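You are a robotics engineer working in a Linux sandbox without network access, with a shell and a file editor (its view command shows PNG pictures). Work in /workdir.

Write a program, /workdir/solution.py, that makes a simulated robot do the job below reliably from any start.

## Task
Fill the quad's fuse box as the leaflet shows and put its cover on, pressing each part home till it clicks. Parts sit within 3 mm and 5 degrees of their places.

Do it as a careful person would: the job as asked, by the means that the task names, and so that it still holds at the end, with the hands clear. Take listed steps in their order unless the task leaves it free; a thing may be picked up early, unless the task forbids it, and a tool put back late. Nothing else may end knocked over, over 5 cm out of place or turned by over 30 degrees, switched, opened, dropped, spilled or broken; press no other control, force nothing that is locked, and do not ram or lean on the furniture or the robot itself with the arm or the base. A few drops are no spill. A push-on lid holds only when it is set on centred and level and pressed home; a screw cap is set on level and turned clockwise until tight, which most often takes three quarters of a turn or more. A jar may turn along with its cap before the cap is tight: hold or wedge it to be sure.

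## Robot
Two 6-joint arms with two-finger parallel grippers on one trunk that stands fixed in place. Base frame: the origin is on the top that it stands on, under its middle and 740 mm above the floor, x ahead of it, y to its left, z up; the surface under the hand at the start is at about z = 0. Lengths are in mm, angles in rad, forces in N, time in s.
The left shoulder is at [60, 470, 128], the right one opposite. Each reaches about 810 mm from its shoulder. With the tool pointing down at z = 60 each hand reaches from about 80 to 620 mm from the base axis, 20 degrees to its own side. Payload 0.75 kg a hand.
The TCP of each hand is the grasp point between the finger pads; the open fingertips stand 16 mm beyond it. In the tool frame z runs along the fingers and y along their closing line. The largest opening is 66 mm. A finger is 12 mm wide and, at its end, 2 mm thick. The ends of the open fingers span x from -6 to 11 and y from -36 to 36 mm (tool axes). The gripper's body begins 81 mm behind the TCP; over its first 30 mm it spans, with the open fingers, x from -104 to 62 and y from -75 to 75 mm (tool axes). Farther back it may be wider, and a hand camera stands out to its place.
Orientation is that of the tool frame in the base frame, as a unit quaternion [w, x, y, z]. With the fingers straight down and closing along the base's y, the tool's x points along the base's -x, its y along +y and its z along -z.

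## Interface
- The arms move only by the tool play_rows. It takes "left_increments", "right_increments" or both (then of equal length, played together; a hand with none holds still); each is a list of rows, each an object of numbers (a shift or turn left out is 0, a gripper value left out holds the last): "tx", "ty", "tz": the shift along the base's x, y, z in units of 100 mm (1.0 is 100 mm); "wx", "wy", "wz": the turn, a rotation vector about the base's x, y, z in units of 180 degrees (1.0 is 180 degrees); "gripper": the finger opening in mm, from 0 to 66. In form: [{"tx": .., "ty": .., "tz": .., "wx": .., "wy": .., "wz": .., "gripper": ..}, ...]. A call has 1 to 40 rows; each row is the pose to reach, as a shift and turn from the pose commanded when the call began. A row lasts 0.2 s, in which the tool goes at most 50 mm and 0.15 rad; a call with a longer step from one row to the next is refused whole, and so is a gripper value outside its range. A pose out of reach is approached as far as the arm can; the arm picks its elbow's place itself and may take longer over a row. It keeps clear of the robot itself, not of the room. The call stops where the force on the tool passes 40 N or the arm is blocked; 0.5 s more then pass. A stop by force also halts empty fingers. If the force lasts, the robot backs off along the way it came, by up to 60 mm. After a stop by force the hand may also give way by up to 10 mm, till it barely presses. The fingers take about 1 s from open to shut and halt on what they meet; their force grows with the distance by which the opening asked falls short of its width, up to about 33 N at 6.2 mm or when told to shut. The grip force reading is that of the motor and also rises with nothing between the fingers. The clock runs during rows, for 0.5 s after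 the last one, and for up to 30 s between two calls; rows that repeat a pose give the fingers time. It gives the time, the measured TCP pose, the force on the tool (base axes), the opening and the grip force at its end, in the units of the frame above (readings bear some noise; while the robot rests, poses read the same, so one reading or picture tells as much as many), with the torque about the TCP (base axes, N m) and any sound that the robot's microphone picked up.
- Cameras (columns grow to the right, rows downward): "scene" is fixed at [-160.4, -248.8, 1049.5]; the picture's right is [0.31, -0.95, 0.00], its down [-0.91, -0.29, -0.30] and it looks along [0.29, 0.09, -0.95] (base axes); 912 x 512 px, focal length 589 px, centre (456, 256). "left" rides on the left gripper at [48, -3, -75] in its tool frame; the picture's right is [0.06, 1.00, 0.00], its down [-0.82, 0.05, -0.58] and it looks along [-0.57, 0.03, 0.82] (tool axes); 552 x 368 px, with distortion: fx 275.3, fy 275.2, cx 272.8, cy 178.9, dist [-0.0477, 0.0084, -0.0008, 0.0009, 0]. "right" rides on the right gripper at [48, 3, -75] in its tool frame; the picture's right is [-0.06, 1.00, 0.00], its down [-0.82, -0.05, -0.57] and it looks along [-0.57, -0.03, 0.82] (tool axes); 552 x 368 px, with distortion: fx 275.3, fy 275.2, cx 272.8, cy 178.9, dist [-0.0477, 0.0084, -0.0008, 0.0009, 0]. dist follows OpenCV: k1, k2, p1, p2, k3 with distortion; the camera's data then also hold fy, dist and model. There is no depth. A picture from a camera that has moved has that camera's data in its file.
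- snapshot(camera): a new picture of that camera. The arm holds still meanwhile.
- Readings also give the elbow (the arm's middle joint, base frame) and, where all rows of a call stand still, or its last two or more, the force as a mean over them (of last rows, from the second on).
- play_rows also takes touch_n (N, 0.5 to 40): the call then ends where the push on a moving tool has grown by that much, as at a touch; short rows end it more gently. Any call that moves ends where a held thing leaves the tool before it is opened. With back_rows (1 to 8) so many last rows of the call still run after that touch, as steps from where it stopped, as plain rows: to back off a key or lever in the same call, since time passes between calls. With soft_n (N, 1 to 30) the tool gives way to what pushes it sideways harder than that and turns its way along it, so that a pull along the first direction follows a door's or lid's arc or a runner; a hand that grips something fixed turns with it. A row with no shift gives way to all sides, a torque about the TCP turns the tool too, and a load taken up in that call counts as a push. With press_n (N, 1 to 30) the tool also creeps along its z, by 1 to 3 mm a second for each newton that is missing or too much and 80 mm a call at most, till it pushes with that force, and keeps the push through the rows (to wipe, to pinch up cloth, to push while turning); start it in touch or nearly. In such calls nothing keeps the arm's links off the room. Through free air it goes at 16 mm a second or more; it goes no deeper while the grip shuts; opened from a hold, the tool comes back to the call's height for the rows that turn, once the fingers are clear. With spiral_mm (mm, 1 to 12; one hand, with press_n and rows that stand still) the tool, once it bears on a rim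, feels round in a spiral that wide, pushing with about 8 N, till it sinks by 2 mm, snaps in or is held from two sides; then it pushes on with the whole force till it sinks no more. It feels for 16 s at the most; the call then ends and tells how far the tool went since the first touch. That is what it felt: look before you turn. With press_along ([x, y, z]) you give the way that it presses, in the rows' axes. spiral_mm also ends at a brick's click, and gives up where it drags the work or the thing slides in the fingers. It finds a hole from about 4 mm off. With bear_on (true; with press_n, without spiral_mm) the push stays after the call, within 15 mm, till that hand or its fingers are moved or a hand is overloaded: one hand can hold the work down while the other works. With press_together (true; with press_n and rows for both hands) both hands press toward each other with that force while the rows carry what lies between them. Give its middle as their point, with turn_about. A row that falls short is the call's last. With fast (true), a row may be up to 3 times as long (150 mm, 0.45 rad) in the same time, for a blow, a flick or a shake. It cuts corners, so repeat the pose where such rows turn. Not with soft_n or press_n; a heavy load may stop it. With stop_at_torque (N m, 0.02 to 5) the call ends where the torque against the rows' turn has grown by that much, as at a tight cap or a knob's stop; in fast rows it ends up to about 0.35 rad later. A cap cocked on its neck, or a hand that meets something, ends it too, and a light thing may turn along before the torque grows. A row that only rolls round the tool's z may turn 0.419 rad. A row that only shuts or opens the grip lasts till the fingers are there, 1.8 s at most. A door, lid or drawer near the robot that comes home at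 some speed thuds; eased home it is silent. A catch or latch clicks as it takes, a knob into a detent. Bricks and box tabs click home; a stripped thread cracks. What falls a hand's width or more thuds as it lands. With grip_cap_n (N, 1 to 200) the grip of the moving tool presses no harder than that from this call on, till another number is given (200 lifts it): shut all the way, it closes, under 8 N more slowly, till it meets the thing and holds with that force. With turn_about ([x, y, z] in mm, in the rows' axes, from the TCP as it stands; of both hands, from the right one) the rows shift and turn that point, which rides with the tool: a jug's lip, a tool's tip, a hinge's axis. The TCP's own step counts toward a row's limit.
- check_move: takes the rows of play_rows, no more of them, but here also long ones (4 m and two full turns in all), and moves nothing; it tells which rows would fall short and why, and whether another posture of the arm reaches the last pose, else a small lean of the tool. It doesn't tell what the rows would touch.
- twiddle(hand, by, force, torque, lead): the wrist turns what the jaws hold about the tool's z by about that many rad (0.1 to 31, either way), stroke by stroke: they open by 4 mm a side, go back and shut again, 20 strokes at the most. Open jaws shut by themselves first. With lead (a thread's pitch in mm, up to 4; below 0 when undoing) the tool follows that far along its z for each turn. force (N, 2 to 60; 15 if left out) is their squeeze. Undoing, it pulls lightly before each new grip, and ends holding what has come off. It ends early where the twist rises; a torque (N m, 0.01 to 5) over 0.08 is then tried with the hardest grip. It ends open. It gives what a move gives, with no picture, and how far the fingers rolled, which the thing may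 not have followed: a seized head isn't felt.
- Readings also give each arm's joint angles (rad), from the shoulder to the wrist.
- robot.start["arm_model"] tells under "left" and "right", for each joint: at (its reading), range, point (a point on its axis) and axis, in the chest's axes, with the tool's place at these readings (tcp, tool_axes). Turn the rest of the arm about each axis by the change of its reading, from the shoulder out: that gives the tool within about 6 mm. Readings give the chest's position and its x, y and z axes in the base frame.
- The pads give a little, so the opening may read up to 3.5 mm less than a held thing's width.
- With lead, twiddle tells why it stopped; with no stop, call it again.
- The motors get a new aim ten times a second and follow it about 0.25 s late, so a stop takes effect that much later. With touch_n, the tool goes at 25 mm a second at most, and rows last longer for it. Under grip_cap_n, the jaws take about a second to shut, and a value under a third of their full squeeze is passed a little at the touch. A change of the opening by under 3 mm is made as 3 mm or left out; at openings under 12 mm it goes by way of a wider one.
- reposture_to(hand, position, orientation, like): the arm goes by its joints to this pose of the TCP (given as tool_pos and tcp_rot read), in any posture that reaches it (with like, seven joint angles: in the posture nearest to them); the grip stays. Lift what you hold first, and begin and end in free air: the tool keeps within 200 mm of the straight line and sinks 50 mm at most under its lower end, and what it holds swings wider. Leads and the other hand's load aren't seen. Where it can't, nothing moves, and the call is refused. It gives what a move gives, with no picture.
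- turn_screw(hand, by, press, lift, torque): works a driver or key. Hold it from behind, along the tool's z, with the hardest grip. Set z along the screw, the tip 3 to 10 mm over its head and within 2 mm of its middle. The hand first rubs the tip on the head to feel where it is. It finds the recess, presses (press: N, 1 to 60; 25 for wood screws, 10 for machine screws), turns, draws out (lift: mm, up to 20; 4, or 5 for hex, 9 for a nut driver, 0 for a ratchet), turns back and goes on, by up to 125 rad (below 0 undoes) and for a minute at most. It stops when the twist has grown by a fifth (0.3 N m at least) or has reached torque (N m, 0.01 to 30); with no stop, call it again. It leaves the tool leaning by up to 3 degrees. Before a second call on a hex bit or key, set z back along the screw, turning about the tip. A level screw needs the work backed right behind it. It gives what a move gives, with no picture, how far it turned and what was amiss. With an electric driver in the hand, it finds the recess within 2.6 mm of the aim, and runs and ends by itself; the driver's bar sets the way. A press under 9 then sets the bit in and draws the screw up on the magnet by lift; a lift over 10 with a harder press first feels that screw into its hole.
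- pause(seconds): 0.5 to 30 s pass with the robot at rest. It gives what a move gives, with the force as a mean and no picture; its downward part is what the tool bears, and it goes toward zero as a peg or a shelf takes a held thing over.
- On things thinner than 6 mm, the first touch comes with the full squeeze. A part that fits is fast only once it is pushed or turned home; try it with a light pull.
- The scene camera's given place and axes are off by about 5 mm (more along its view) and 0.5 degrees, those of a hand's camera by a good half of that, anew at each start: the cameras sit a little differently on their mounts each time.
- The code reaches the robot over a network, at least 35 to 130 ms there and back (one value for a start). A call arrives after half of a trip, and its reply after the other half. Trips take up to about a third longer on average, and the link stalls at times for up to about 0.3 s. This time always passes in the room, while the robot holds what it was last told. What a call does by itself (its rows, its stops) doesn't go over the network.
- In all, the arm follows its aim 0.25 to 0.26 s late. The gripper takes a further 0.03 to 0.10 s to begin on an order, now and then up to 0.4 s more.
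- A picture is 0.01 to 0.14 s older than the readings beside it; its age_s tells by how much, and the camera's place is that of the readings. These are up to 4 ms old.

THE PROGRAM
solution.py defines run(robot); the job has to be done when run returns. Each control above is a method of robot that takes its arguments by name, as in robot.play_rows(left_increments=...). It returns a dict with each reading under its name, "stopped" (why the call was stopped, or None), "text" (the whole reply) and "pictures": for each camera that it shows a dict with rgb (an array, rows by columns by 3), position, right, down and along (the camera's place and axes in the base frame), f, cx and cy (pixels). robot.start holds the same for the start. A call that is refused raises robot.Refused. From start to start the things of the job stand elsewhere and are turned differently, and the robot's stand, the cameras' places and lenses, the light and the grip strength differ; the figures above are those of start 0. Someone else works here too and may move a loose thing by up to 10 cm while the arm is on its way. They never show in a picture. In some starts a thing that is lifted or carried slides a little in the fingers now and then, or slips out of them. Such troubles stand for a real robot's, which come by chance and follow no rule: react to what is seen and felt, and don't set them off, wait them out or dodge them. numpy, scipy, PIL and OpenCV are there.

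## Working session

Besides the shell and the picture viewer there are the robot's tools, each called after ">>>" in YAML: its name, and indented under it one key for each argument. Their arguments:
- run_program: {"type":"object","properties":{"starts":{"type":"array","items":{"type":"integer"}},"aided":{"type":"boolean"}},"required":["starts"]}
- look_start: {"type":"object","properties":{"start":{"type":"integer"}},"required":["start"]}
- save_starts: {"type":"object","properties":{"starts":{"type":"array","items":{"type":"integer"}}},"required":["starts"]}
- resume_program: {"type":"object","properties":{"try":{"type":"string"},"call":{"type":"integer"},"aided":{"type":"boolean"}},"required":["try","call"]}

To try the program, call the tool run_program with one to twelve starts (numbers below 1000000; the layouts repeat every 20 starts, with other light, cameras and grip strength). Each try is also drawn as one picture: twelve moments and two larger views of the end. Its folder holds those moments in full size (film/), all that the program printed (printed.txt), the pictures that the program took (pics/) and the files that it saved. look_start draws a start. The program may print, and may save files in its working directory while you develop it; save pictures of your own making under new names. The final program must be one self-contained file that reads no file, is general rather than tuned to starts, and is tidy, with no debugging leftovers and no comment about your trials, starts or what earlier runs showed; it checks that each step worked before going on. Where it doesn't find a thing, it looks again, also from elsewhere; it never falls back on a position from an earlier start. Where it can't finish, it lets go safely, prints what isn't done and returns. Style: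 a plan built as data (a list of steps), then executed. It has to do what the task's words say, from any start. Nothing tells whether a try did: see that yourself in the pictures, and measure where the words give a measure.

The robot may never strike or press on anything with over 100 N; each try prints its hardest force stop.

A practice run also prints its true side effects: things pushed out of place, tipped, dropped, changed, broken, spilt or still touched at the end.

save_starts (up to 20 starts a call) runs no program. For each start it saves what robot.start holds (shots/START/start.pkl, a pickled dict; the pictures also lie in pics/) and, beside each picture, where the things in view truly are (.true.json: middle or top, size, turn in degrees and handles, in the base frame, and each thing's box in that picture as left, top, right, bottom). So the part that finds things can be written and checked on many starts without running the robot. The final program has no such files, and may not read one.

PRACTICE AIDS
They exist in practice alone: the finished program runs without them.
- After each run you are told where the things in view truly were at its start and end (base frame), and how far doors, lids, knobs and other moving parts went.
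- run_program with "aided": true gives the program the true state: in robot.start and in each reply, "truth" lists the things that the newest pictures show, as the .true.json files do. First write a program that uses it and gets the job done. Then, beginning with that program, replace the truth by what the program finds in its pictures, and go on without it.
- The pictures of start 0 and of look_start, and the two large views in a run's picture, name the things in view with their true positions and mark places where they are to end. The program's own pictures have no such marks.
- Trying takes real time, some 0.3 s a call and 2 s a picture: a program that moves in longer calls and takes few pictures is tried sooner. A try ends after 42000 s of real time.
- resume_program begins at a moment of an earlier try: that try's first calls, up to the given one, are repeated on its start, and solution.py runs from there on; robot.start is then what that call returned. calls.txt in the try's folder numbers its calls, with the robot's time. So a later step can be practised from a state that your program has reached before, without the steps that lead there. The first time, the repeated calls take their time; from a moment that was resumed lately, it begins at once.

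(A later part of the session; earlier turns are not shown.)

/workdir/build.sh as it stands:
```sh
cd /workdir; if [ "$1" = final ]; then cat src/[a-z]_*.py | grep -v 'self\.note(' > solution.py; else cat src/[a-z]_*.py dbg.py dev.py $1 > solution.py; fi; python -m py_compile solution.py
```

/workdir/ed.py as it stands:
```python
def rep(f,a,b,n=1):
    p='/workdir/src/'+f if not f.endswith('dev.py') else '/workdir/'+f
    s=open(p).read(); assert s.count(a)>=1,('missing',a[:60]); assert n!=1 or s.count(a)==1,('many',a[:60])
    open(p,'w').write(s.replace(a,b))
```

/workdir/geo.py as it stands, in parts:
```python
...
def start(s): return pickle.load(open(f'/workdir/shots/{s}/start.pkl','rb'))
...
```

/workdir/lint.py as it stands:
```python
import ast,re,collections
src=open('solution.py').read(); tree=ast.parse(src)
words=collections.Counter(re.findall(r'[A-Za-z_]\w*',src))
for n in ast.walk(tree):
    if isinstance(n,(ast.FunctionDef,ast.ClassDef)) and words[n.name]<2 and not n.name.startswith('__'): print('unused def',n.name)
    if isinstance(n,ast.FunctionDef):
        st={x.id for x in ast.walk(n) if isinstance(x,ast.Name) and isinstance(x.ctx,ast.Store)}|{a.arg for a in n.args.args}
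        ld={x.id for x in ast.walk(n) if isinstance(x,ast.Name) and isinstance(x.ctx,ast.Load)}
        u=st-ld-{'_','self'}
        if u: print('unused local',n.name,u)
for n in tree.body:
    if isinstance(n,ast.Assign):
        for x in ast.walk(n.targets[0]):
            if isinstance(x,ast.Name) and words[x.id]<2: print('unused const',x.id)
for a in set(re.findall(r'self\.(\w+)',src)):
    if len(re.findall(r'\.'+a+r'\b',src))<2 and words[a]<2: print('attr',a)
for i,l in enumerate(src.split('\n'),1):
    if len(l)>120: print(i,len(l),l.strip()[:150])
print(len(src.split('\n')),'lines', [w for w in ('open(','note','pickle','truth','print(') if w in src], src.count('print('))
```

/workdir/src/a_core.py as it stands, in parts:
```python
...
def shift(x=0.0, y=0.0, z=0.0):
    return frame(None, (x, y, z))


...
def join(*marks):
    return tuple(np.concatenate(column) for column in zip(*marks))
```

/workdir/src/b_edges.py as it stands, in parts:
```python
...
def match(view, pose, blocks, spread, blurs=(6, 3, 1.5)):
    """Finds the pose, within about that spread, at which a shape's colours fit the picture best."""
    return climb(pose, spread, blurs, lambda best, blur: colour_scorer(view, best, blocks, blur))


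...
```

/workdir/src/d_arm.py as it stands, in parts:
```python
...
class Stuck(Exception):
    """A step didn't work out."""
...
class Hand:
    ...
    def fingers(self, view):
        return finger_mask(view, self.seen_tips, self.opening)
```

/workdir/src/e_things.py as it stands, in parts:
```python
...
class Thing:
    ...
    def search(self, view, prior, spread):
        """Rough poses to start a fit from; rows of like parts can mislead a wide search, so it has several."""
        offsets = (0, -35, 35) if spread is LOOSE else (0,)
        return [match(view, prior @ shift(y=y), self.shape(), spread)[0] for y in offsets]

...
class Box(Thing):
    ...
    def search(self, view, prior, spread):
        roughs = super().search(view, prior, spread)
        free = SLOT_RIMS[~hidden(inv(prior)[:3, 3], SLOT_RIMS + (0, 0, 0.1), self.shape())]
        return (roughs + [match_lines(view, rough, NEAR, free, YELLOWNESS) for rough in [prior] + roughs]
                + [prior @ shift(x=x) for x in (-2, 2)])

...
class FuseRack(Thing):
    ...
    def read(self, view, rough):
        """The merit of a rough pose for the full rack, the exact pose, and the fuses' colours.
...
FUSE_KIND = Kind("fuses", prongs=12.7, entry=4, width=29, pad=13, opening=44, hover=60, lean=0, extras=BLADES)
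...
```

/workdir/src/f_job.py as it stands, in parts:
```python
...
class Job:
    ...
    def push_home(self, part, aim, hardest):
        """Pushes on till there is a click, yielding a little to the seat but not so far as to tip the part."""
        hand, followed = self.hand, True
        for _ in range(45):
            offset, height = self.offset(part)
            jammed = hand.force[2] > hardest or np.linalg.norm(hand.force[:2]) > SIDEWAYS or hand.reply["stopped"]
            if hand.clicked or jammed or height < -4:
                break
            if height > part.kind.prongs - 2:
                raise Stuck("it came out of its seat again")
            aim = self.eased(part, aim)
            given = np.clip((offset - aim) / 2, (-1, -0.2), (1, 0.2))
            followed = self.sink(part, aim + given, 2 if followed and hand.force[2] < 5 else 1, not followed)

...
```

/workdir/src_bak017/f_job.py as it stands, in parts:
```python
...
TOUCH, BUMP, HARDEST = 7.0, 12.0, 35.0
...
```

```bash
cd /workdir && cat src/d_arm.py
```

```text
# ---------------------------------------------------------------- the arms

# Forces in N: a touch, more than the joints' friction can feign, and the most to put on a part.
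TOUCH, BUMP, SIDEWAYS, HARDEST = 7.0, 12.0, 27.0, 35.0


class Stuck(Exception):
    """A step didn't work out."""


class Slipped(Stuck):
    """The part has left the fingers."""


class Awkward(Stuck):
    """The part is held so that it can't be put in."""


class Lost(Stuck):
    """A thing isn't where it was thought to be."""

    def __init__(self, thing):
        super().__init__(f"the {thing.name} isn't where it was seen")
        self.thing = thing


def between(start, goal):
    """The shift and the turn, in the base's axes, that lead from one pose to another."""
    return np.r_[goal[:3, 3] - start[:3, 3], Rotation.from_matrix(goal[:3, :3] @ start[:3, :3].T).as_rotvec()]


def advanced(pose, way):
    return frame(Rotation.from_rotvec(way[3:]).as_matrix() @ pose[:3, :3], pose[:3, 3] + way[:3])


def row_of(way):
    return dict(zip(("tx", "ty", "tz", "wx", "wy", "wz"), (way / np.repeat([100, np.pi], 3)).tolist()))


class Hand:
    """One arm, steered in joint space so that the friction's dead band can be allowed for.

    All poses are in the frame of the readings; `tips` is where the hand's camera sees the
    fingertips, in the tool's frame, so that fingers and things share the camera's errors.
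    """

    GIVE = np.array([2.5, 2.5, 2.0, 3.0, 3.0, 3.0]) / 1e6  # rad for each N mm on a joint

    def __init__(self, robot, side):
        self.robot, self.side, start = robot, side, robot.start
        model = start["arm_model"][side]
        chest = frame(np.array(start["chest axes"]).T, start["chest position"])
        self.used = [i for i, axis in enumerate(model["axis"]) if np.linalg.norm(axis) > 0.5]
        axes = np.array(model["axis"])[self.used] @ chest[:3, :3].T
        self.axes = axes / np.linalg.norm(axes, axis=1, keepdims=True)
        self.pivots = place(chest, np.array(model["point"])[self.used])
        self.zero = np.array(model["at"])[self.used]
        self.rest = chest @ frame(Rotation.from_matrix(np.array(model["tool_axes"]).T).as_matrix(), model["tcp"])
        self.shoulder = self.pivots[1]
        self.outward = np.sign(self.shoulder[1])
        self.take(start)
        self.command, self.slack = self.pose, np.zeros(6)
        view = View(start["pictures"][side])
        self.mount, self.looks = inv(view.pose) @ self.pose, 0
        self.seen_tips = find_fingers(view, self.mount @ TIP, self.opening)[0]
        self.least_opening, self.touching, self.clicked = 0.0, False, False

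    @property
    def tips(self):
        return inv(self.mount) @ self.seen_tips

    def take(self, reply):
        self.reply = reply
        self.pose = reading_pose(reply, self.side)
        self.opening = reply[self.side + "_opening"]
        self.force = np.array(reply.get(self.side + "_mean force", reply[self.side + "_force"]), float)
        self.joints = self.solve(self.pose, np.array(reply[self.side + "_joint angles"])[self.used])

    def chain(self, joints):
        """The tool's pose at these joint angles and its Jacobian."""
        pose, lines = np.eye(4), []
        turns = Rotation.from_rotvec(self.axes * (joints - self.zero)[:, None]).as_matrix()
        for axis, pivot, rot in zip(self.axes, self.pivots, turns):
            lines.append((pose[:3, :3] @ axis, place(pose, pivot)))
            pose = pose @ frame(rot, pivot - rot @ pivot)
        pose = pose @ self.rest
        axes, pivots = np.array(lines).transpose(1, 0, 2)
        return pose, np.c_[np.cross(axes, pose[:3, 3] - pivots), axes].T

    def solve(self, pose, joints):
        scale = np.repeat([1, 200], 3)
        for _ in range(30):
            now, jacobian = self.chain(joints)
            error, jacobian = between(now, pose) * scale, jacobian * scale[:, None]
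            if np.abs(error).max() < 0.005:
                break
            step = np.linalg.solve(jacobian.T @ jacobian + 4 * np.eye(6), jacobian.T @ error)
            joints = joints + step / max(1, np.abs(step).max() / 0.3)
        return joints

    def reaches(self, *poses, spare=20):
        """Whether the arm reaches these poses, even if they lie that much nearer or farther."""
        rows = []
        for pose, extra in itertools.product(poses, (-spare, spare)):
            away = pose[:2, 3] - self.shoulder[:2]
            rows.append(row_of(between(self.command, shift(*(extra * away / np.linalg.norm(away))) @ pose)))
        return "would fall short" not in self.robot.check_move(**{self.side + "_increments": rows})["text"]

    def stretched(self, pose):
        """Whether the elbow would be too straight there to steer the tool finely."""
        return self.solve(pose, self.joints)[2] < 0.33

    def band(self, joints):
        """How far friction keeps each joint behind its command."""
        wrist = place(self.chain(joints)[0], (0, 0, -150))
        reach = np.linalg.norm((wrist - self.shoulder)[:2])
        return np.array([2.6, 4 + 0.029 * reach, 6, 2, 2.5, 3.5]) / 1000

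    def play(self, commands, grip=None, slack=None):
        """Plays commanded poses as rows; a stop is a fault unless a touch is expected."""
        path, lag = [], self.lag
        self.slack = self.slack if slack is None else slack
        for last, command in zip([self.command] + commands, commands):
            way = between(last, command)
            count = int(max(np.linalg.norm(way[:3]) / 48, np.linalg.norm(way[3:]) / 0.14)) + 1
            path += [advanced(last, way * part) for part in np.arange(1, count + 1) / count]
        while path:
            rows = [row_of(between(self.command, pose)) for pose in path[:40]]
            if grip is not None:
                rows[0]["gripper"] = float(grip)
            self.take(self.robot.play_rows(**{self.side + "_increments": rows}))
            self.command, path, stopped = path[len(rows) - 1], path[40:], self.reply["stopped"]
            heard = str(self.reply.get("heard"))  # A part snaps into its seat and pops out of it.
            self.clicked = (self.clicked or "snap" in heard or "click" in heard) and "pop" not in heard
            if stopped:
                self.command, self.slack, path = self.pose, np.zeros(6), []
            elif "out of reach" in self.reply["text"]:
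                self.command, self.slack, path = advanced(self.pose, lag), np.zeros(6), []
            if self.opening < self.least_opening:
                self.least_opening = 0.0
                raise Slipped("it slipped out of the fingers")
            if stopped and not self.touching:
                raise Stuck(stopped)

    @property
    def lag(self):
        """How far the tool is behind its command, friction aside."""
        return between(self.chain(self.joints + self.slack)[0], self.command)

    def follow(self, poses, grip=None, push=(0, 0, 0)):
        """Takes the tool through these poses, each joint led by its dead band, adding a push in N."""
        joints, slack, commands = self.joints, self.slack, []
        give = self.GIVE * (self.chain(joints)[1][:3].T @ push)
        for pose in poses:
            goal = self.solve(pose, joints)
            moving = ((goal - joints) * slack > 0) | (np.abs(goal - joints) > 0.0008)
            slack = np.where(moving, np.sign(goal - joints) * self.band(goal), slack)
            joints = np.where(moving, goal, joints)
            commands.append(advanced(self.chain(joints + slack + give)[0], self.lag))
        self.play(commands, grip, slack)

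    def move(self, goal, grip=None, pace=35.0):
        """A straight move that eases in and out."""
        start, way = self.pose, between(self.pose, goal)
        count = min(30, int(np.ceil(1.5 * max(np.linalg.norm(way[:3]) / pace, np.linalg.norm(way[3:]) / 0.11))) + 1)
        parts = np.arange(1, count + 1) / count
        self.follow([advanced(start, way * part ** 2 * (3 - 2 * part)) for part in parts], grip)

    def settle(self, goal, within, below=1.5, tries=5, pace=15):
        """Moves to the goal till the fingertips are that near to it, sideways and in height."""
        for _ in range(tries):
            self.move(goal, pace=pace)
            if self.force[2] > BUMP:
                raise Stuck("the hand bumped into something")
            miss = (self.pose @ self.tips - goal @ self.tips)[:3, 3]
            if np.linalg.norm(miss[:2]) < within and abs(miss[2]) < below:
                break
        if np.linalg.norm(miss) > 6 + within + below:
            raise Stuck("the hand doesn't get there")

    def relax(self, lag):
        """Stays in place and all but stops pushing; lag is what it was in free air."""
        self.play([shift(z=-2) @ advanced(self.pose, lag)] * 2, slack=np.zeros(6))

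    def grip(self, opening):
        self.least_opening = 0.0
        self.play([self.command], opening)

    def look(self):
        """Takes a picture; the tool's place in the camera's frame is the mean over all of them."""
        view = View(self.robot.snapshot(camera=self.side)["pictures"][self.side])
        self.looks += 1
        self.mount = blend(self.mount, inv(view.pose) @ self.pose, 1 / self.looks)
        return view

    def fingers(self, view):
        return finger_mask(view, self.seen_tips, self.opening)
```

```bash
cd /workdir && grep -m12 -A3 " sink " runs/032_start1003/notes.txt | tail -8 | cut -c1-200; cat > st2.py <<'E'
import glob,re,sys
import numpy as np
rows=[]
def F(l):
    mm=re.findall(r'\[(.*?)\]',l); return np.array(mm[3].split(),float)
def H(l): return float(re.search(r' h (-?[\d.]+)',l).group(1))
for f in sorted(glob.glob('runs/0[2-9][0-9]_start*/notes.txt')):
    if int(f[5:8])<27: continue
    L=open(f).read().split('\n')
    for i,l in enumerate(L):
        m=re.match(r'(\d+) feel (\w+ (?:fuse|relay)) s ([\d.]+) (S )?\[(.*?)\]',l)
        if not m or i==0 or ' sink ' not in L[i-1]: continue
        out='?';tr=[]
        for j in range(i+1,len(L)):
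            if ' sink ' in L[j]:
                tr.append((H(L[j]),F(L[j])[2]))
                if 'snap' in L[j]: out='snap'; break
            elif ' fault ' in L[j]: out=L[j].split('fault ')[1]; break
        pre=[]
        for j in range(i-1,-1,-1):
            if ' sink ' not in L[j]: break
            pre.append((H(L[j]),F(L[j])[2]))
        rows.append((f[5:18],int(m.group(1)),m.group(2),out,np.array(tr).reshape(-1,2),np.array(pre)))
for kind,lim in (('fuse',7.2),('relay',5.5)):
    R=[r for r in rows if kind in r[2]]
    ok=[r for r in R if r[3]=='snap']
    hi=lambda r: max([0]+[f for h,f in r[4] if h>lim])
    print(kind,len(ok),'F high',np.percentile([hi(r) for r in ok],[50,90,95,97,99,100]).round(1),'F all',np.percentile([r[4][:,1].max() for r in ok],[10,50,90,99,100]),'pre',np.percentile([r[5][:,1].max() for r in ok],[50,90,95,99,100]),'n pre',np.percentile([len(r[5]) for r in ok],[50,90,95,99,100]))
    for r in R:
        if r[3]!='snap' or hi(r)>14: print('  ',r[0],r[1],r[2],r[3],hi(r),' '.join('%.0f/%.0f'%tuple(t) for t in r[4][:14]))
E
python st2.py
```

```text
58 sink [ 0.2 -0.1] [ 0.2 -0.1] h 7.5 [-0.1 0.1 0.1] [-1. 4. 1.] ([128.0, -47.0, 46.0], 1, -90.0)
59 sink [ 0.2 -0.1] [ 0.3 -0.3] h 7.4 [-0.2 -0. -0. ] [-1. -0. 4.] ([128.0, -47.0, 46.0], 1, -90.0)
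60 sink [ 0.2 -0.2] [ 0.6 -0.3] h 5.0 [ 0.1 -0. -0. ] [-2. 4. 5.] ([129.0, -47.0, 43.0], 1, -90.0)
61 sink [ 0.4 -0.2] [ 0.7 -0.2] h 4.8 [ 0.1 -0.1 -0.1] [ 0. -7. 4.] ([129.0, -47.0, 43.0], 1, -90.0)
62 sink [ 0.4 -0.2] [ 0.7 -0.3] h 4.7 [-0.3 -0.1 0.2] [ 1. -9. 5.] ([129.0, -47.0, 43.0], 1, -90.0)
63 sink [ 0.4 -0.4] [ 0.5 -0.4] h 3.1 [-0. -0. -0.] [-0. 2. 9.] ([128.0, -47.0, 41.0], 1, -90.0)
64 sink [ 0.3 -0.4] [ 0.5 -0.5] h 0.3 [ 0.1 0.1 -0. ] [-0. -2. 10.] snap ([128.0, -47.0, 38.0], 1, -90.0)
65 relaxed [ 0.5 -0.5] h 0.2 [ 0.1 0.1 -0. ] [-1. -2. -3.] ([128.0, -47.0, 38.0], 1, -90.0)
fuse 382 F high [ 0.  5.  6.  6.  8. 10.] F all [11.   16.   21.   24.19 29.  ] pre [ 5.    9.9  11.   15.19 18.  ] n pre [ 8.   10.   11.   13.19 18.  ]
   031_start1008 217 orange fuse it doesn't click 21.0 12/4 12/7 12/9 12/18 12/12 11/16 12/14 11/17 11/20 11/17 11/21 5/23 3/18 3/22
   032_start1005 117 red fuse it came out of its seat again 5.0 11/5
   032_start1008 57 yellow fuse it came out of its seat again 5.0 12/5
   038_start1148 296 orange fuse it came out of its seat again 0 10/0 24/-1
   076_start1200 285 blue fuse it doesn't click 24.0 9/11 9/16 9/24 7/26 7/19 6/15 6/23 5/24 1/24 -1/18 -2/21 -5/23
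   076_start1204 164 green fuse it came out of its seat again 4.0 13/4
relay 204 F high [ 7.  10.  11.  12.  13.9 16. ] F all [19. 20. 22. 28. 33.] pre [ 7.   11.   13.85 19.88 21.  ] n pre [10.   13.   13.85 18.91 32.  ]
   027_start1038 96 lamps relay it doesn't click 35.0 6/8 6/10 6/20 6/21 6/24 6/28 6/33 6/34 6/33 6/35
   030_start1025 199 lamps relay it doesn't click 0 6/7 5/13 4/15 4/16 4/17 4/16 4/20 3/19 3/20 2/26 2/30 2/38
   076_start1201 400 lamps relay snap 16.0 6/11 6/13 6/16 5/20 5/19 5/21 3/19 2/15
```

```bash
cd /workdir && for s in 1204 1208; do echo == $s; grep -n -B14 -A3 "fault" runs/076_start$s/notes.txt | cut -c1-170; done
```

```text
== 1204
107-154 see fuse box m 3.01 w 1 sl 8/8 [ 0.6 -0.9 -0.1 -0.1 0.1 -0.2]
108-154 hover [-1.2 0.7] h 24.7 [ 0.2 -0. 0.7] [-2. 7. -2.]
109-156 feel green fuse s 0.69 [-0.1 -0.6 0.3 2.1 0.1 -0. ] 28.1
110-156 see fuse box m 2.90 w 1 sl 6/6 [ 0.7 -0.3 -1. -0.2 0.2 -0. ]
111-156 hover [-1.1 0.5] h 19.6 [ 2.5 -0.3 -0.3] [-0. -3. 1.]
112-157 sink [0. 0.] [-0.3 0.1] h 18.7 [-0. 0.1 -0. ] [ 1. -8. 0.]
113-158 sink [0. 0.] [1.7 1.5] h 13.5 [ 0. -0. -0.] [ 0. -2. 1.]
114-159 sink [0. 0.] [-0.7 -0.4] h 15.8 [ 0. -0.2 0. ] [-1. 7. -1.]
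115-160 sink [ 0. -0.4] [ 0. -0.2] h 13.0 [ 0.1 0.1 -0. ] [-0. -1. 1.]
116-161 sink [ 0. -0.4] [-0. -0.2] h 11.9 [ 0.1 0.1 -0. ] [ 0. -1. 2.]
117-162 sink [ 0. -0.4] [-0.1 0.2] h 9.7 [ 0.3 0.2 -0. ] [ 0. -1. 2.]
118-163 sink [ 0. -0.4] [0.4 0.2] h 8.7 [-0.1 -0. -0. ] [ 1. -3. 1.]
119-164 feel green fuse s 0.69 [-0. -1.1 1.4 -1.6 0.1 -0. ] 28.1
120-165 sink [ 0.4 -1.2] [-0.3 -3.1] h 12.9 [-1. -0.2 0.2] [-1. 8. 4.]
121:166 fault it came out of its seat again
122-172 feel green fuse s 0.75 S [-0. -1.1 1.2 -1.2 0.2 -0.1] 28.1
123-172 see fuse box m 2.87 w 2.5 sl 5/5 [-2.2 1.8 1.7 -0.2 -0.3 -0.3]
124-172 hover [ 3.5 -1.4] h 64.3 [0.1 0.5 0.2] [-1. 6. -0.]
--
268-359 sink [-0.1 0.3] [-0.2 0.4] h 2.2 [-0.1 0.1 -0.1] [-1. -3. 17.]
269-360 sink [-0.1 0.3] [-0.4 0.2] h -0.9 [-0.1 0. -0.1] [-1. 2. 20.] snap
270-361 relaxed [-0.1 0.3] h -0.7 [ 0.2 -0.1 -0.2] [ 0. -2. 10.]
271-362 feel winch relay s 0.69 S [ 0.2 1.3 0.1 0.7 -0.3 -0.3] 26.7
272-362 clicked [-0.1 0.3] h -0.7 [ 0.2 -0.1 -0.2] [ 0. -2. 10.]
273-382 see fuse box m 2.77 w 4 sl 4/4 [-1.9 1.2 0. -0.1 0.2 0.2]
274-385 see relay rack m 1.53 w 4 sl 0/0 [-1.7 0.3 1. 1.5 2.6 0.3]
275-388 see relay rack m 1.57 w 4 sl 0/0 [ 0.4 -0.4 -0.2 -0.2 -2.4 -0.2]
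276-390 see relay rack m 1.48 w 4 sl 0/0 [-0.8 -0.4 -0.4 -0.1 0.1 0.1]
277-391 SHORT an: row 2 (row 2: the arm would meet the robot's body; short by 6.0 mm and 0.0 rad)
278-392 SHORT an: row 1 (row 1: the arm would meet the robot's body; short by 7.0 mm and 0.017 rad)
279-393 SHORT an: row 1 (row 1: the arm would meet the robot's body; short by 7.0 mm and 0.017 rad)
280-394 SHORT an: row 1 (row 1: the arm would meet the robot's body; short by 7.0 mm and 0.017 rad)
281-395 SHORT an: row 1 (row 1: the arm would meet the robot's body; short by 7.0 mm and 0.017 rad)
282:395 fault the hand doesn't get there
283-415 see fuse box m 2.71 w 4 sl 4/4 [ 0. 1. -1.9 0.5 0.6 0. ]
284-418 see relay rack m 1.49 w 4 sl 0/0 [-0.7 1.2 0.2 0.5 0.2 0.1]
285-421 see relay rack m 1.54 w 4 sl 0/0 [ 0.2 0.3 -0.7 -1. 0.1 -0. ]
== 1208
247-350 see fuse box m 2.81 w 4 sl 4/4 [ 7.4 -2.2 -0.1 -0.1 -0.3 -0.7]
248-353 see relay rack m 1.43 w 4 sl 0/0 [ 8.1 -2.7 0.7 3. -0.9 -0.1]
249-356 see relay rack m 1.48 w 4 sl 0/0 [-2.6 1. -0.4 1.9 0.4 0.3]
250-357 SHORT an: row 4 (row 4: the arm would meet the robot's body; short by 5.0 mm and 0.0 rad)
251-358 SHORT an: row 1 (row 1: the arm would meet the robot's body; short by 6.0 mm and 0.017 rad)
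252-359 SHORT an: row 1 (row 1: the arm would meet the robot's body; short by 5.0 mm and 0.017 rad)
253-360 SHORT an: row 1 (row 1: the arm would meet the robot's body; short by 5.0 mm and 0.017 rad)
254-361 SHORT an: row 1 (row 1: the arm would meet the robot's body; short by 6.0 mm and 0.017 rad)
255-362 see relay rack m 1.55 w 4 sl 0/0 [-2. 0.9 0.1 -0.2 0.1 0.4]
256-363 SHORT an: row 1 (row 1: the arm would meet the robot's body; short by 7.0 mm and 0.017 rad)
257-364 SHORT an: row 1 (row 1: the arm would meet the robot's body; short by 7.0 mm and 0.017 rad)
258-365 SHORT an: row 1 (row 1: the arm would meet the robot's body; short by 7.0 mm and 0.017 rad)
259-366 SHORT an: row 1 (row 1: the arm would meet the robot's body; short by 7.0 mm and 0.017 rad)
260-367 SHORT an: row 1 (row 1: the arm would meet the robot's body; short by 7.0 mm and 0.017 rad)
261:367 fault the hand doesn't get there
262-387 see fuse box m 2.72 w 4 sl 4/4 [ 1.4 0.5 -0.8 0.8 -0.4 -0.1]
263-390 see relay rack m 1.47 w 4 sl 0/0 [ 4.7 1.1 0.3 -0.1 -0.7 -0.5]
264-393 see relay rack m 1.49 w 4 sl 0/0 [-2.4 -0.7 0.1 0.8 0.2 0.4]
```

```bash
cd /workdir && cat >> st2.py <<'E'
R=[r for r in rows if 'fuse' in r[2] and r[5][0][0]>7.2]
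print(len(R),np.percentile([r[5][0][1] for r in R],[50,90,99,100]),[(r[0],r[1],r[3],r[5][0]) for r in R if r[5][0][1]>9])
E
python st2.py | tail -1; cat > /tmp/e.py <<'E'
from ed import rep
rep('f_job.py','''        """Pushes on till there is a click, yielding a little to the seat but not so far as to tip the part."""
        hand, followed = self.hand, True
        for _ in range(45):
            offset, height = self.offset(part)
''','''        """Pushes on till there is a click, yielding a little to the seat but not so far as to tip the part.

        A fuse's blades go half way in with ease; if they don't, more force would only push it up the fingers.
        """
        hand, followed = self.hand, True
        for _ in range(45):
            offset, height = self.offset(part)
            if part.kind is FUSE_KIND and height > part.kind.prongs / 2 + 1 and hand.force[2] > BUMP:
                raise Stuck("it caught beside its slots")
''')
E
PYTHONPATH=. python /tmp/e.py; cat dev.py dbg.py | head -220; cat t_put.py t_redo.py
```

```text
284 [ 4.  6.  8. 14.] [('038_start1168', 230, 'snap', array([ 7.5, 11. ])), ('076_start1200', 285, "it doesn't click", array([ 8.4, 14. ]))]

NOTES=[]
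def _truth(job,hand,part):
    key=part.colour or part.name.split()[-1]
    tr=[t for t in hand.reply.get('truth',[]) or [] if key in t['name']]
    return sorted(tr,key=lambda t:np.linalg.norm(t['centre']-hand.pose[:3,3]))[:1]
def _note(self,tag,*a):
    n=len(self.robot.log); P=lambda *x: print(n,' '.join(' '.join(map(str,x)).split()),file=LOG,flush=True)
    if tag=='see':
        thing,view,pose,merit,wide,prior=a
        sl=slot_marks(view,pose,2,thing.shape())[3] if isinstance(thing,Box) else np.zeros(0)
        P(f'see {thing.name} m {merit:.2f} w {wide[0]} sl {(sl>0).sum()//2}/{len(sl)//2}',pd(inv(prior)@pose).round(1))
        draw(view,[(pose,CROWN),(pose,RIM)] if thing.name=='cover' else [(pose,thing.shape()),(pose@thing.lie.frame,RIM)] if thing.name=='fallen cover' else [(pose,thing.shape())],f'd{n:03d}_see')
        NOTES.append((n,tag,thing.name,view.pose@pose,view.pose@prior,merit,list(thing.parts),len(thing.blocks)==1,self.held))
    elif tag=='feel':
        part,view,pose,share,hand,still=a
        P(f'feel {part.name} s {share:.2f} {"S"*int(still)}',pd(self.grasp@inv(hand.mount)@pose).round(1),hand.opening)
        draw(view,[(pose,CROWN),(pose,RIM)] if part.name=='cover' else [(pose,part.body+part.kind.extras)],f'd{n:03d}_feel')
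        NOTES.append((n,tag,part.name,inv(hand.mount)@pose,self.held,share,self.grasp,hand.mount,np.packbits(view.mask>.5)))
    elif tag=='shifted':
        view,pose,share,change=a; P(f'shifted s {share:.2f}',change[:3].round(1),np.degrees(change[3:]).round(1)); draw(view,[(pose,CROWN)],f'd{n:03d}_shift')
    elif tag=='strays':
        view,strays=a; tr=[(t['centre'],t['tilt'],t['yaw']) for t in self.hand.reply.get('truth',[]) or [] if 'relay' in t['name']]
        P('strays',view.pose[:3,3].round(),[('S' if s.rest is ON_SIDE else 'H' if s.rest is ON_HEAD else 'P' if s.rest is ON_PINS else 'R',*s.guess[:3,3].round().astype(int).tolist(),round(heading(s.guess)),round(tilt(s.guess))) for s in strays[:4]],tr)
        draw(view,[(inv(view.pose)@s.guess,s.blocks) for s in strays[:3]],f'd{n:03d}_strays')
    elif tag=='fallen':
        view,merit,lie,pose=a; tr=[(t['centre'],t['tilt'],t['yaw']) for t in self.hand.reply.get('truth',[]) or [] if 'cover' in t['name']]
        self._nf=getattr(self,'_nf',0)+1
        if lie is not None:
            W=view.pose@pose; P('fallen',f'{merit:.2f}','RIM' if lie is ON_RIM else 'WALL' if lie is ON_WALL else 'CROWN',W[:3,3].round(),round(heading(W)),round(tilt(W)),tr)
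            draw(view,[(pose@lie.frame,COVER),(pose@lie.frame,RIM)],f'd{n:03d}_fallen{self._nf}')
        else: P('fallen none',tr)
    elif tag=='neighbours':
        stray,nb=a; draw(stray.view,[(inv(stray.view.pose)@p,b) for p,b in nb],f'd{n:03d}_nb')
    elif tag=='survey':
        thing,station,hits,number=a; P('survey',thing.name,station[0] and station[0].side,station[1],[(round(h[0]+.55,2),*h[2][:2,3].round().astype(int).tolist()) for h in hits if h[1]==number])
    elif tag in('colours','fault'):
        P(tag,*a)
        if tag=='fault': print(n,'FAULT',str(a[0])[:100])
    else:
        hand,part=a[:2]; Q=inv(self.seat(part))@hand.pose@self.held; off,h=self.offset(part)
        P(tag,*([a[2].round(1)] if len(a)>2 else []),off.round(1),'h',h.round(1),pd(Q)[3:].round(1),hand.force.round(0),hand.reply.get('heard') or '',*[(t['centre'],t['tilt'],t['yaw']) for t in _truth(self,hand,part)],(hand.reply['stopped'] or '')[-90:])
        NOTES.append((n,tag,part.name,off,h,pd(Q),hand.force,hand.reply.get('heard')))
Job.note=_note
_play=Hand.play
def _play2(self,commands,grip=None,slack=None):
    try: _play(self,commands,grip,slack)
    finally:
        r=self.reply; n=len(self.robot.log)
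        if 'out of reach' in r['text']: print(n,'SHORT',[l for l in r['text'].split('\n') if 'out of reach' in l][0][55:],file=LOG)
        if r.get('heard') not in (None,'snap'): print(n,'HEARD',r['heard'])
        NOTES.append((n,'play',self.side,self.lag,self.pose,self.joints,self.touching,r['stopped']))
Hand.play=_play2
_run=run
def run(robot):
    global LOG
    LOG=open('notes.txt','w'); robot=Rec(robot)
    try: _run(robot); robot.snapshot(camera='scene')
    finally: import resource; print('MB',resource.getrusage(0).ru_maxrss//1024,end=' '); robot.save(); pickle.dump(NOTES,open('notes.pkl','wb')); print('cpu',round(os.times()[0]))


import pickle, os
np.set_printoptions(precision=2,suppress=True,linewidth=220)
class Rec:
    def __init__(s,robot): s.r=robot; s.start=robot.start; s.Refused=robot.Refused; s.log=[]; s.f=open('log.tmp','wb')
    def __getattr__(s,n):
        def f(**k):
            r=getattr(s.r,n)(**k); s.log.append(n); pickle.dump((n,k,r),s.f); return r
        return f
    def save(s):
        s.f.close(); f=open('log.tmp','rb'); pickle.dump((s.start,[pickle.load(f) for _ in s.log]),open('log.pkl','wb')); os.remove('log.tmp')
def draw(view,items,name,s=2):
    im=cv2.resize((255*(view.rgb/255.)**.75).astype(np.uint8),None,fx=s,fy=s,interpolation=cv2.INTER_CUBIC)
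    for k,(pose,blocks) in enumerate(items):
        edges=block_edges(view,pose,blocks,2.5) if isinstance(blocks,list) else blocks
        here,al,n,_=edge_frames(view,pose,*edges)
        for p,a in zip(here,al):
            if abs(p).max()<2000: cv2.line(im,tuple((((p-a*1.+.5)*s-.5)*16).astype(int).tolist()),tuple((((p+a*1.+.5)*s-.5)*16).astype(int).tolist()),[(0,255,255),(255,0,255),(255,255,255)][k%3],1,cv2.LINE_AA,4)
    if name: cv2.imwrite(name+".jpg",im[...,::-1])
    return im
def pd(T):
    u=untwist(T); return np.r_[u[:3],np.degrees(u[3:])]

_aim=Job.aim; DONE=set()
def _aim2(self,part):
    _aim(self,part)
    if part.name in ('yellow fuse','winch relay','cover') and part.name not in DONE:
        DONE.add(part.name); self.put_back(); print('put back',part.name,len(self.robot.log)); raise Stuck('test')
Job.aim=_aim2

_cr=Job.crookedness
def _cr2(self,part):
    v=_cr(self,part); print(part.name,'crooked',round(v,1))
    return 9 if part.name in ('yellow fuse','winch relay','lamps relay','blue fuse') else v
Job.crookedness=_cr2
_find=Job.survey; MOVED=set()
def _find2(self,thing):
    _find(self,thing)
    if thing.name=='cover' and not MOVED:
        MOVED.add(1); thing.guess=shift(55,65)@thing.guess@turn('z',15)
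Job.survey=_find2
```

```bash
cd /workdir && cat > t_bias.py <<'E'

_aim=Job.aim; DONE=set(); BI=[(0,3.2),(0,-3.2),(2.2,1.5),(-1,-2.6),(0.5,2.4)]
def _aim2(self,part):
    _aim(self,part)
    if part.kind is FUSE_KIND and part.name not in DONE:
        b=BI[(len(DONE)+int(abs(self.robot.start['left_force'][0])*10))%5]; DONE.add(part.name); print('bias',part.name,b,len(self.robot.log))
        self.box.poses[self.hand.side]=self.box.poses[self.hand.side]@shift(*b)
Job.aim=_aim2
_plan=plan
def plan():
    s=_plan(); return s[:8]+s[-1:]
E
sh build.sh t_bias.py && python -c "import solution"
```

```text
(no output)
```

>>> run_program:
  starts: [1200,1008,1203,1205]
  aided: true

```text
start 1200: the program ran to its end; ended at 761 s after 471 calls; force stops 0; side effects: none; picture: runs/077_start1200/film.png
truly, at the start (base frame, mm): yellow maxi fuse middle [128.0, 100.0, 23.0], turned -90.0 degrees; green maxi fuse middle [128.0, 220.0, 23.0], turned -90.0 degrees; orange maxi fuse middle [128.0, 60.0, 23.0], turned -90.0 degrees; red maxi fuse middle [128.0, 140.0, 23.0], turned -90.0 degrees; blue maxi fuse middle [128.0, 260.0, 23.0], turned -90.0 degrees; cube relay middle [103.0, -281.0, 26.0], turned -90.0 degrees; cube relay middle [103.0, -339.0, 26.0], turned -90.0 degrees; clear fuse cover middle [194.0, -312.0, 23.0], turned -105.0 degrees; fuse box leaflet middle [396.0, -359.0, 133.0], turned -79.0 degrees; white maxi fuse middle [128.0, 180.0, 23.0], turned -90.0 degrees; flashlight middle [438.0, 485.0, 22.0], turned -35.0 degrees
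truly, at the end (base frame, mm): yellow maxi fuse middle [127.0, -47.0, 38.0], turned -90.0 degrees; green maxi fuse middle [128.0, -101.0, 38.0], turned -90.0 degrees; orange maxi fuse middle [127.0, -83.0, 38.0], turned -90.0 degrees; red maxi fuse middle [127.0, -29.0, 38.0], turned -90.0 degrees; blue maxi fuse middle [127.0, -65.0, 38.0], turned -90.0 degrees; cube relay middle [103.0, -281.0, 26.0], turned -90.0 degrees; cube relay middle [103.0, -339.0, 26.0], turned -90.0 degrees; clear fuse cover middle [194.0, -312.0, 23.0], turned -105.0 degrees; fuse box leaflet middle [396.0, -359.0, 133.0], turned -79.0 degrees; flashlight middle [438.0, 485.0, 22.0], turned -35.0 degrees; white maxi fuse middle [128.0, 180.0, 23.0], turned -90.0 degrees
bias yellow fuse (2.2, 1.5) 45
93 FAULT it caught beside its slots
bias red fuse (-1, -2.6) 176
bias green fuse (0.5, 2.4) 241
277 FAULT it doesn't find its way in
bias orange fuse (0, 3.2) 348
382 FAULT it doesn't find its way in
bias blue fuse (0, -3.2) 450
The fuse box is filled and covered.
MB 231 cpu 244

start 1008: the program ran to its end; ended at 710 s after 444 calls; force stops 0; side effects: none; picture: runs/077_start1008/film.png
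truly, at the start (base frame, mm): yellow maxi fuse middle [128.0, 100.0, 23.0], turned -90.0 degrees; green maxi fuse middle [128.0, 220.0, 23.0], turned -90.0 degrees; orange maxi fuse middle [128.0, 60.0, 23.0], turned -90.0 degrees; red maxi fuse middle [128.0, 140.0, 23.0], turned -90.0 degrees; blue maxi fuse middle [128.0, 260.0, 23.0], turned -90.0 degrees; cube relay middle [103.0, -281.0, 26.0], turned -90.0 degrees; cube relay middle [103.0, -339.0, 26.0], turned -90.0 degrees; clear fuse cover middle [248.0, -317.0, 23.0], turned -104.0 degrees; fuse box leaflet middle [420.0, -343.0, 133.0], turned -91.0 degrees; white maxi fuse middle [128.0, 180.0, 23.0], turned -90.0 degrees; flashlight middle [438.0, 485.0, 22.0], turned -35.0 degrees
truly, at the end (base frame, mm): yellow maxi fuse middle [127.0, -47.0, 38.0], turned -90.0 degrees; green maxi fuse middle [127.0, -101.0, 38.0], turned -90.0 degrees; orange maxi fuse middle [127.0, -83.0, 38.0], turned -90.0 degrees; red maxi fuse middle [127.0, -29.0, 38.0], turned -90.0 degrees; blue maxi fuse middle [127.0, -65.0, 38.0], turned -90.0 degrees; cube relay middle [103.0, -281.0, 26.0], turned -90.0 degrees; cube relay middle [103.0, -339.0, 26.0], turned -90.0 degrees; clear fuse cover middle [248.0, -317.0, 23.0], turned -104.0 degrees; fuse box leaflet middle [420.0, -343.0, 133.0], turned -91.0 degrees; flashlight middle [438.0, 485.0, 22.0], turned -35.0 degrees; white maxi fuse middle [128.0, 180.0, 23.0], turned -90.0 degrees
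bias yellow fuse (0, 3.2) 41
bias red fuse (0, -3.2) 101
bias green fuse (2.2, 1.5) 160
199 FAULT it doesn't find its way in
bias orange fuse (-1, -2.6) 266
bias blue fuse (0.5, 2.4) 331
373 FAULT it caught beside its slots
406 HEARD pop
406 FAULT it sat crooked
The fuse box is filled and covered.
MB 231 cpu 221

start 1203: the program ran to its end; ended at 638 s after 415 calls; force stops 0; side effects: none; picture: runs/077_start1203/film.png
truly, at the start (base frame, mm): yellow maxi fuse middle [128.0, 100.0, 23.0], turned -90.0 degrees; green maxi fuse middle [128.0, 220.0, 23.0], turned -90.0 degrees; orange maxi fuse middle [128.0, 60.0, 23.0], turned -90.0 degrees; red maxi fuse middle [128.0, 140.0, 23.0], turned -90.0 degrees; blue maxi fuse middle [128.0, 260.0, 23.0], turned -90.0 degrees; cube relay middle [103.0, -281.0, 26.0], turned -90.0 degrees; cube relay middle [103.0, -339.0, 26.0], turned -90.0 degrees; clear fuse cover middle [197.0, -316.0, 23.0], turned -91.0 degrees; white maxi fuse middle [128.0, 180.0, 23.0], turned -90.0 degrees; fuse box leaflet middle [404.0, -342.0, 133.0], turned -82.0 degrees; flashlight middle [438.0, 485.0, 22.0], turned -35.0 degrees
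truly, at the end (base frame, mm): yellow maxi fuse middle [129.0, -47.0, 38.0], turned -90.0 degrees; green maxi fuse middle [128.0, -101.0, 38.0], turned -90.0 degrees; orange maxi fuse middle [128.0, -83.0, 38.0], turned -90.0 degrees; red maxi fuse middle [128.0, -29.0, 37.0], turned -90.0 degrees; blue maxi fuse middle [129.0, -65.0, 38.0], turned -90.0 degrees; cube relay middle [103.0, -281.0, 26.0], turned -90.0 degrees; cube relay middle [103.0, -339.0, 26.0], turned -90.0 degrees; clear fuse cover middle [197.0, -316.0, 23.0], turned -91.0 degrees; fuse box leaflet middle [404.0, -342.0, 133.0], turned -82.0 degrees; flashlight middle [438.0, 485.0, 22.0], turned -35.0 degrees; white maxi fuse middle [128.0, 180.0, 23.0], turned -90.0 degrees
bias yellow fuse (-1, -2.6) 45
bias red fuse (0.5, 2.4) 108
145 FAULT it doesn't find its way in
bias green fuse (0, 3.2) 219
261 FAULT it doesn't find its way in
bias orange fuse (0, -3.2) 329
bias blue fuse (2.2, 1.5) 386
The fuse box is filled and covered.
MB 231 cpu 210

start 1205: the program ran to its end; ended at 739 s after 458 calls; force stops 0; side effects: none; picture: runs/077_start1205/film.png
truly, at the start (base frame, mm): yellow maxi fuse middle [228.0, 100.0, 23.0], turned -90.0 degrees; green maxi fuse middle [228.0, 220.0, 23.0], turned -90.0 degrees; orange maxi fuse middle [228.0, 60.0, 23.0], turned -90.0 degrees; red maxi fuse middle [228.0, 140.0, 23.0], turned -90.0 degrees; blue maxi fuse middle [228.0, 260.0, 23.0], turned -90.0 degrees; cube relay middle [203.0, -281.0, 26.0], turned -90.0 degrees; cube relay middle [203.0, -339.0, 26.0], turned -90.0 degrees; clear fuse cover middle [274.0, -357.0, 23.0], turned -98.0 degrees; white maxi fuse middle [228.0, 180.0, 23.0], turned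 -90.0 degrees; fuse box leaflet middle [502.0, -354.0, 133.0], turned -79.0 degrees; flashlight middle [538.0, 485.0, 22.0], turned -35.0 degrees
truly, at the end (base frame, mm): yellow maxi fuse middle [227.0, -47.0, 38.0], turned -90.0 degrees; green maxi fuse middle [229.0, -101.0, 38.0], turned -90.0 degrees; orange maxi fuse middle [229.0, -83.0, 38.0], turned -90.0 degrees; red maxi fuse middle [228.0, -29.0, 38.0], turned -90.0 degrees; blue maxi fuse middle [229.0, -65.0, 38.0], turned -90.0 degrees; cube relay middle [203.0, -281.0, 26.0], turned -90.0 degrees; cube relay middle [203.0, -339.0, 26.0], turned -90.0 degrees; clear fuse cover middle [274.0, -357.0, 23.0], turned -98.0 degrees; fuse box leaflet middle [502.0, -354.0, 133.0], turned -79.0 degrees; white maxi fuse middle [228.0, 180.0, 23.0], turned -90.0 degrees; flashlight middle [538.0, 485.0, 22.0], turned -35.0 degrees
bias yellow fuse (-1, -2.6) 44
bias red fuse (0.5, 2.4) 101
142 FAULT it doesn't find its way in
bias green fuse (0, 3.2) 215
249 FAULT it caught beside its slots
bias orange fuse (0, -3.2) 321
bias blue fuse (2.2, 1.5) 382
423 FAULT it doesn't find its way in
The fuse box is filled and covered.
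MB 230 cpu 233
```

```bash
cd /workdir && for s in 1200 1008 1203 1205; do echo == $s; grep -B3 -A1 "fault" runs/077_start$s/notes.txt | cut -c1-150; done
```

```text
== 1200
90 sink [2. 4.8] [2.9 4.8] h 9.7 [ 0.1 0. -0. ] [-2. -7. 10.] ([132.0, -39.0, 50.0], 7, -90.0)
91 sink [2.1 4.7] [3. 4.9] h 9.7 [-0.5 -0.1 0.3] [-0. -7. 9.] ([132.0, -38.0, 50.0], 7, -90.0)
92 sink [2.2 4.8] [2.9 5. ] h 9.6 [0.6 0.1 0.2] [-3. 5. 17.] ([133.0, -39.0, 50.0], 8, -90.0)
93 fault it caught beside its slots
99 feel yellow fuse s 0.68 [ 0.1 1.9 2.3 11.4 0.7 -0. ] 28.0
--
274 sink [0. 1.9] [-2.6 1.4] h 10.0 [-0.5 0. -0.5] [ 1. -10. 8.] ([126.0, -94.0, 50.0], 13, -91.0)
275 sink [0. 1.1] [-2.5 1.9] h 9.9 [ 0.1 0.1 -0.1] [-2. 7. 14.] ([126.0, -94.0, 50.0], 14, -90.0)
276 sink [0. 1.9] [-2.5 1.5] h 9.8 [ 0.3 0.2 -0.1] [-3. 6. 14.] ([126.0, -94.0, 50.0], 15, -90.0)
277 fault it doesn't find its way in
283 feel green fuse s 0.67 [ 0.3 1.9 -0.8 15.6 -0.5 0.4] 28.0
--
379 sink [0. 1.9] [0.2 0.2] h 9.6 [-0.6 -0.3 0.1] [ -1. -11. 10.] ([127.0, -77.0, 50.0], 10, -90.0)
380 sink [ 0. -0.1] [0.1 0.7] h 9.5 [ 0.2 -0.1 -0.2] [-3. 4. 14.] ([127.0, -77.0, 50.0], 10, -90.0)
381 sink [ 0. -0.1] [0.2 0.6] h 9.6 [-0.1 -0.1 -0.1] [-1. -8. 10.] ([127.0, -77.0, 50.0], 10, -90.0)
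382 fault it doesn't find its way in
388 feel orange fuse s 0.67 [-0. 1.9 1.5 10.3 0.8 -0. ] 28.0
== 1008
196 sink [0. 1.9] [ 1.2 -0. ] h 11.9 [-0.6 -0.2 0.1] [ 2. -9. 10.] ([131.0, -98.0, 50.0], 2, -90.0)
197 sink [ 0. -0.2] [0.1 1.2] h 11.7 [ 0.1 0.2 -0.1] [ 0. 4. 13.] ([130.0, -97.0, 50.0], 3, -90.0)
198 sink [ 0. -0.2] [ 0.3 -0.6] h 11.6 [0.2 0.3 0.5] [-1. 8. 15.] ([131.0, -99.0, 50.0], 3, -90.0)
199 fault it doesn't find its way in
205 feel green fuse s 0.82 [ 0. 2. 1.4 4. -0.5 0.1] 28.1
--
370 sink [-1.3 0.6] [-0.3 0.1] h 8.8 [-0.3 -0.4 0.2] [ 5. -8. 10.] ([127.0, -60.0, 50.0], 12, -90.0)
371 sink [-1.3 -0.1] [-2. 0.5] h 8.5 [ 0.2 0.3 -0.3] [ 2. 6. 13.] ([126.0, -60.0, 50.0], 13, -90.0)
372 feel blue fuse s 0.77 [ 0. 1. 2.2 8.8 -0.1 0.3] 28.1
373 fault it caught beside its slots
379 feel blue fuse s 0.85 [-0. 1.7 1.9 13.3 0.2 0.3] 28.1
--
403 relaxed [ 1.3 -0.3] h -0.2 [-0.5 -0.2 -0. ] [1. 4. 1.] ([127.0, -65.0, 38.0], 2, -90.0)
404 feel blue fuse s 0.87 [-0. 1. 2.1 9.5 0.1 0.1] 28.1
404 clicked [ 1.3 -2. ] h 0.2 [-4.5 -0.4 -0.3] [1. 4. 1.] ([127.0, -65.0, 38.0], 2, -90.0)
406 fault it sat crooked
412 feel blue fuse s 0.86 [ 0. 2.6 -1.3 13.2 -0.2 0.2] 28.1
== 1203
142 sink [0. 1.9] [ 0.3 -0.7] h 10.0 [-0.3 -0.1 0.3] [-2. -4. 9.] ([129.0, -26.0, 50.0], 1, -90.0)
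143 sink [0. 1.9] [0.9 1.7] h 9.8 [-0.1 -0.2 -0.1] [ 1. -8. 9.] ([129.0, -24.0, 50.0], 1, -90.0)
144 sink [0. 1.7] [0.8 1.8] h 9.8 [-0.1 -0.1 -0.1] [-1. 2. 15.] ([129.0, -24.0, 50.0], 1, -90.0)
145 fault it doesn't find its way in
151 feel red fuse s 0.72 [-0. 0.9 -0.4 2.9 0. 0.5] 27.9
--
258 sink [ 0. -0.2] [-1.8 0.4] h 12.4 [0.3 0.1 0. ] [-1. 4. 14.] ([127.0, -96.0, 50.0], 8, -90.0)
259 sink [ 0. -0.2] [-1.6 1.7] h 11.9 [ 0.1 0. -0.5] [ 0. -11. 10.] ([127.0, -95.0, 50.0], 7, -91.0)
260 sink [0. 1.3] [-1.7 1.8] h 11.9 [ 0. 0.2 -0.2] [ 0. -10. 10.] ([127.0, -95.0, 50.0], 7, -91.0)
261 fault it doesn't find its way in
267 feel green fuse s 0.77 [ 0.2 0.5 -1.8 6.2 -0.4 0.3] 27.9
== 1205
139 sink [0. 1.9] [-1.6 0.2] h 10.0 [-0.3 -0.2 -0.4] [ 1. -9. 8.] ([227.0, -24.0, 50.0], 7, -90.0)
140 sink [0. 0.] [-1.4 0.4] h 10.1 [0.4 0.2 0. ] [-4. 5. 10.] ([227.0, -24.0, 50.0], 8, -90.0)
141 sink [0. 0.] [-1.4 0.4] h 10.0 [-0. 0.2 -0.2] [-1. -6. 9.] ([228.0, -24.0, 50.0], 7, -90.0)
142 fault it doesn't find its way in
148 feel red fuse s 0.76 [ 0.1 1. -1.3 7.4 -0.1 0.1] 28.2
--
246 sink [-1.3 1.5] [-0.5 2.1] h 9.3 [ 0.1 -0. -0.1] [ 7. -6. 9.] ([228.0, -93.0, 49.0], 18, -90.0)
247 sink [-1.3 -0.5] [-0.5 -0.4] h 7.8 [-0. 0. 0.7] [ 3. 6. 14.] ([228.0, -95.0, 49.0], 25, -90.0)
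248 feel green fuse s 0.68 [-0.1 3.9 2.8 10.7 0.1 -0.6] 28.2
249 fault it caught beside its slots
255 feel green fuse s 0.72 [ 0.1 5.1 3.3 26.4 -0.2 -0.3] 28.2
--
420 sink [ 0. -1.6] [-0.9 -1.7] h 10.7 [-0. 0.1 -0.4] [ 0. -5. 10.] ([230.0, -64.0, 50.0], 7, -90.0)
421 sink [0. 1.9] [-1.1 -1.2] h 10.6 [-0.7 -0.1 -0. ] [ 2. -10. 8.] ([230.0, -63.0, 50.0], 6, -90.0)
422 sink [ 0. -1.4] [-0.4 0.3] h 10.6 [0.4 0.1 0.2] [-4. 8. 13.] ([230.0, -62.0, 50.0], 7, -90.0)
423 fault it doesn't find its way in
429 feel blue fuse s 0.77 [ 0.1 0.8 0.6 6.8 -0.5 -0.2] 28.2
```

```bash
cd /workdir && rm -rf src_bak077 && cp -r src src_bak077 && sh build.sh final && python lint.py; awk 'length>120' solution.py | wc -l; wc -l solution.py; cp solution.py final_077.py; sh build.sh; df -h /workdir | tail -1; du -sh runs
```

```text
unused def run
unused local confirm {'view', 'pose'}
unused local place_of {'part'}
unused local place_of {'part'}
unused local search {'spread'}
2039 lines ['print('] 2
0
2038 solution.py
/dev/vda        252G   11G   71G  14% /
8.7G	runs
```

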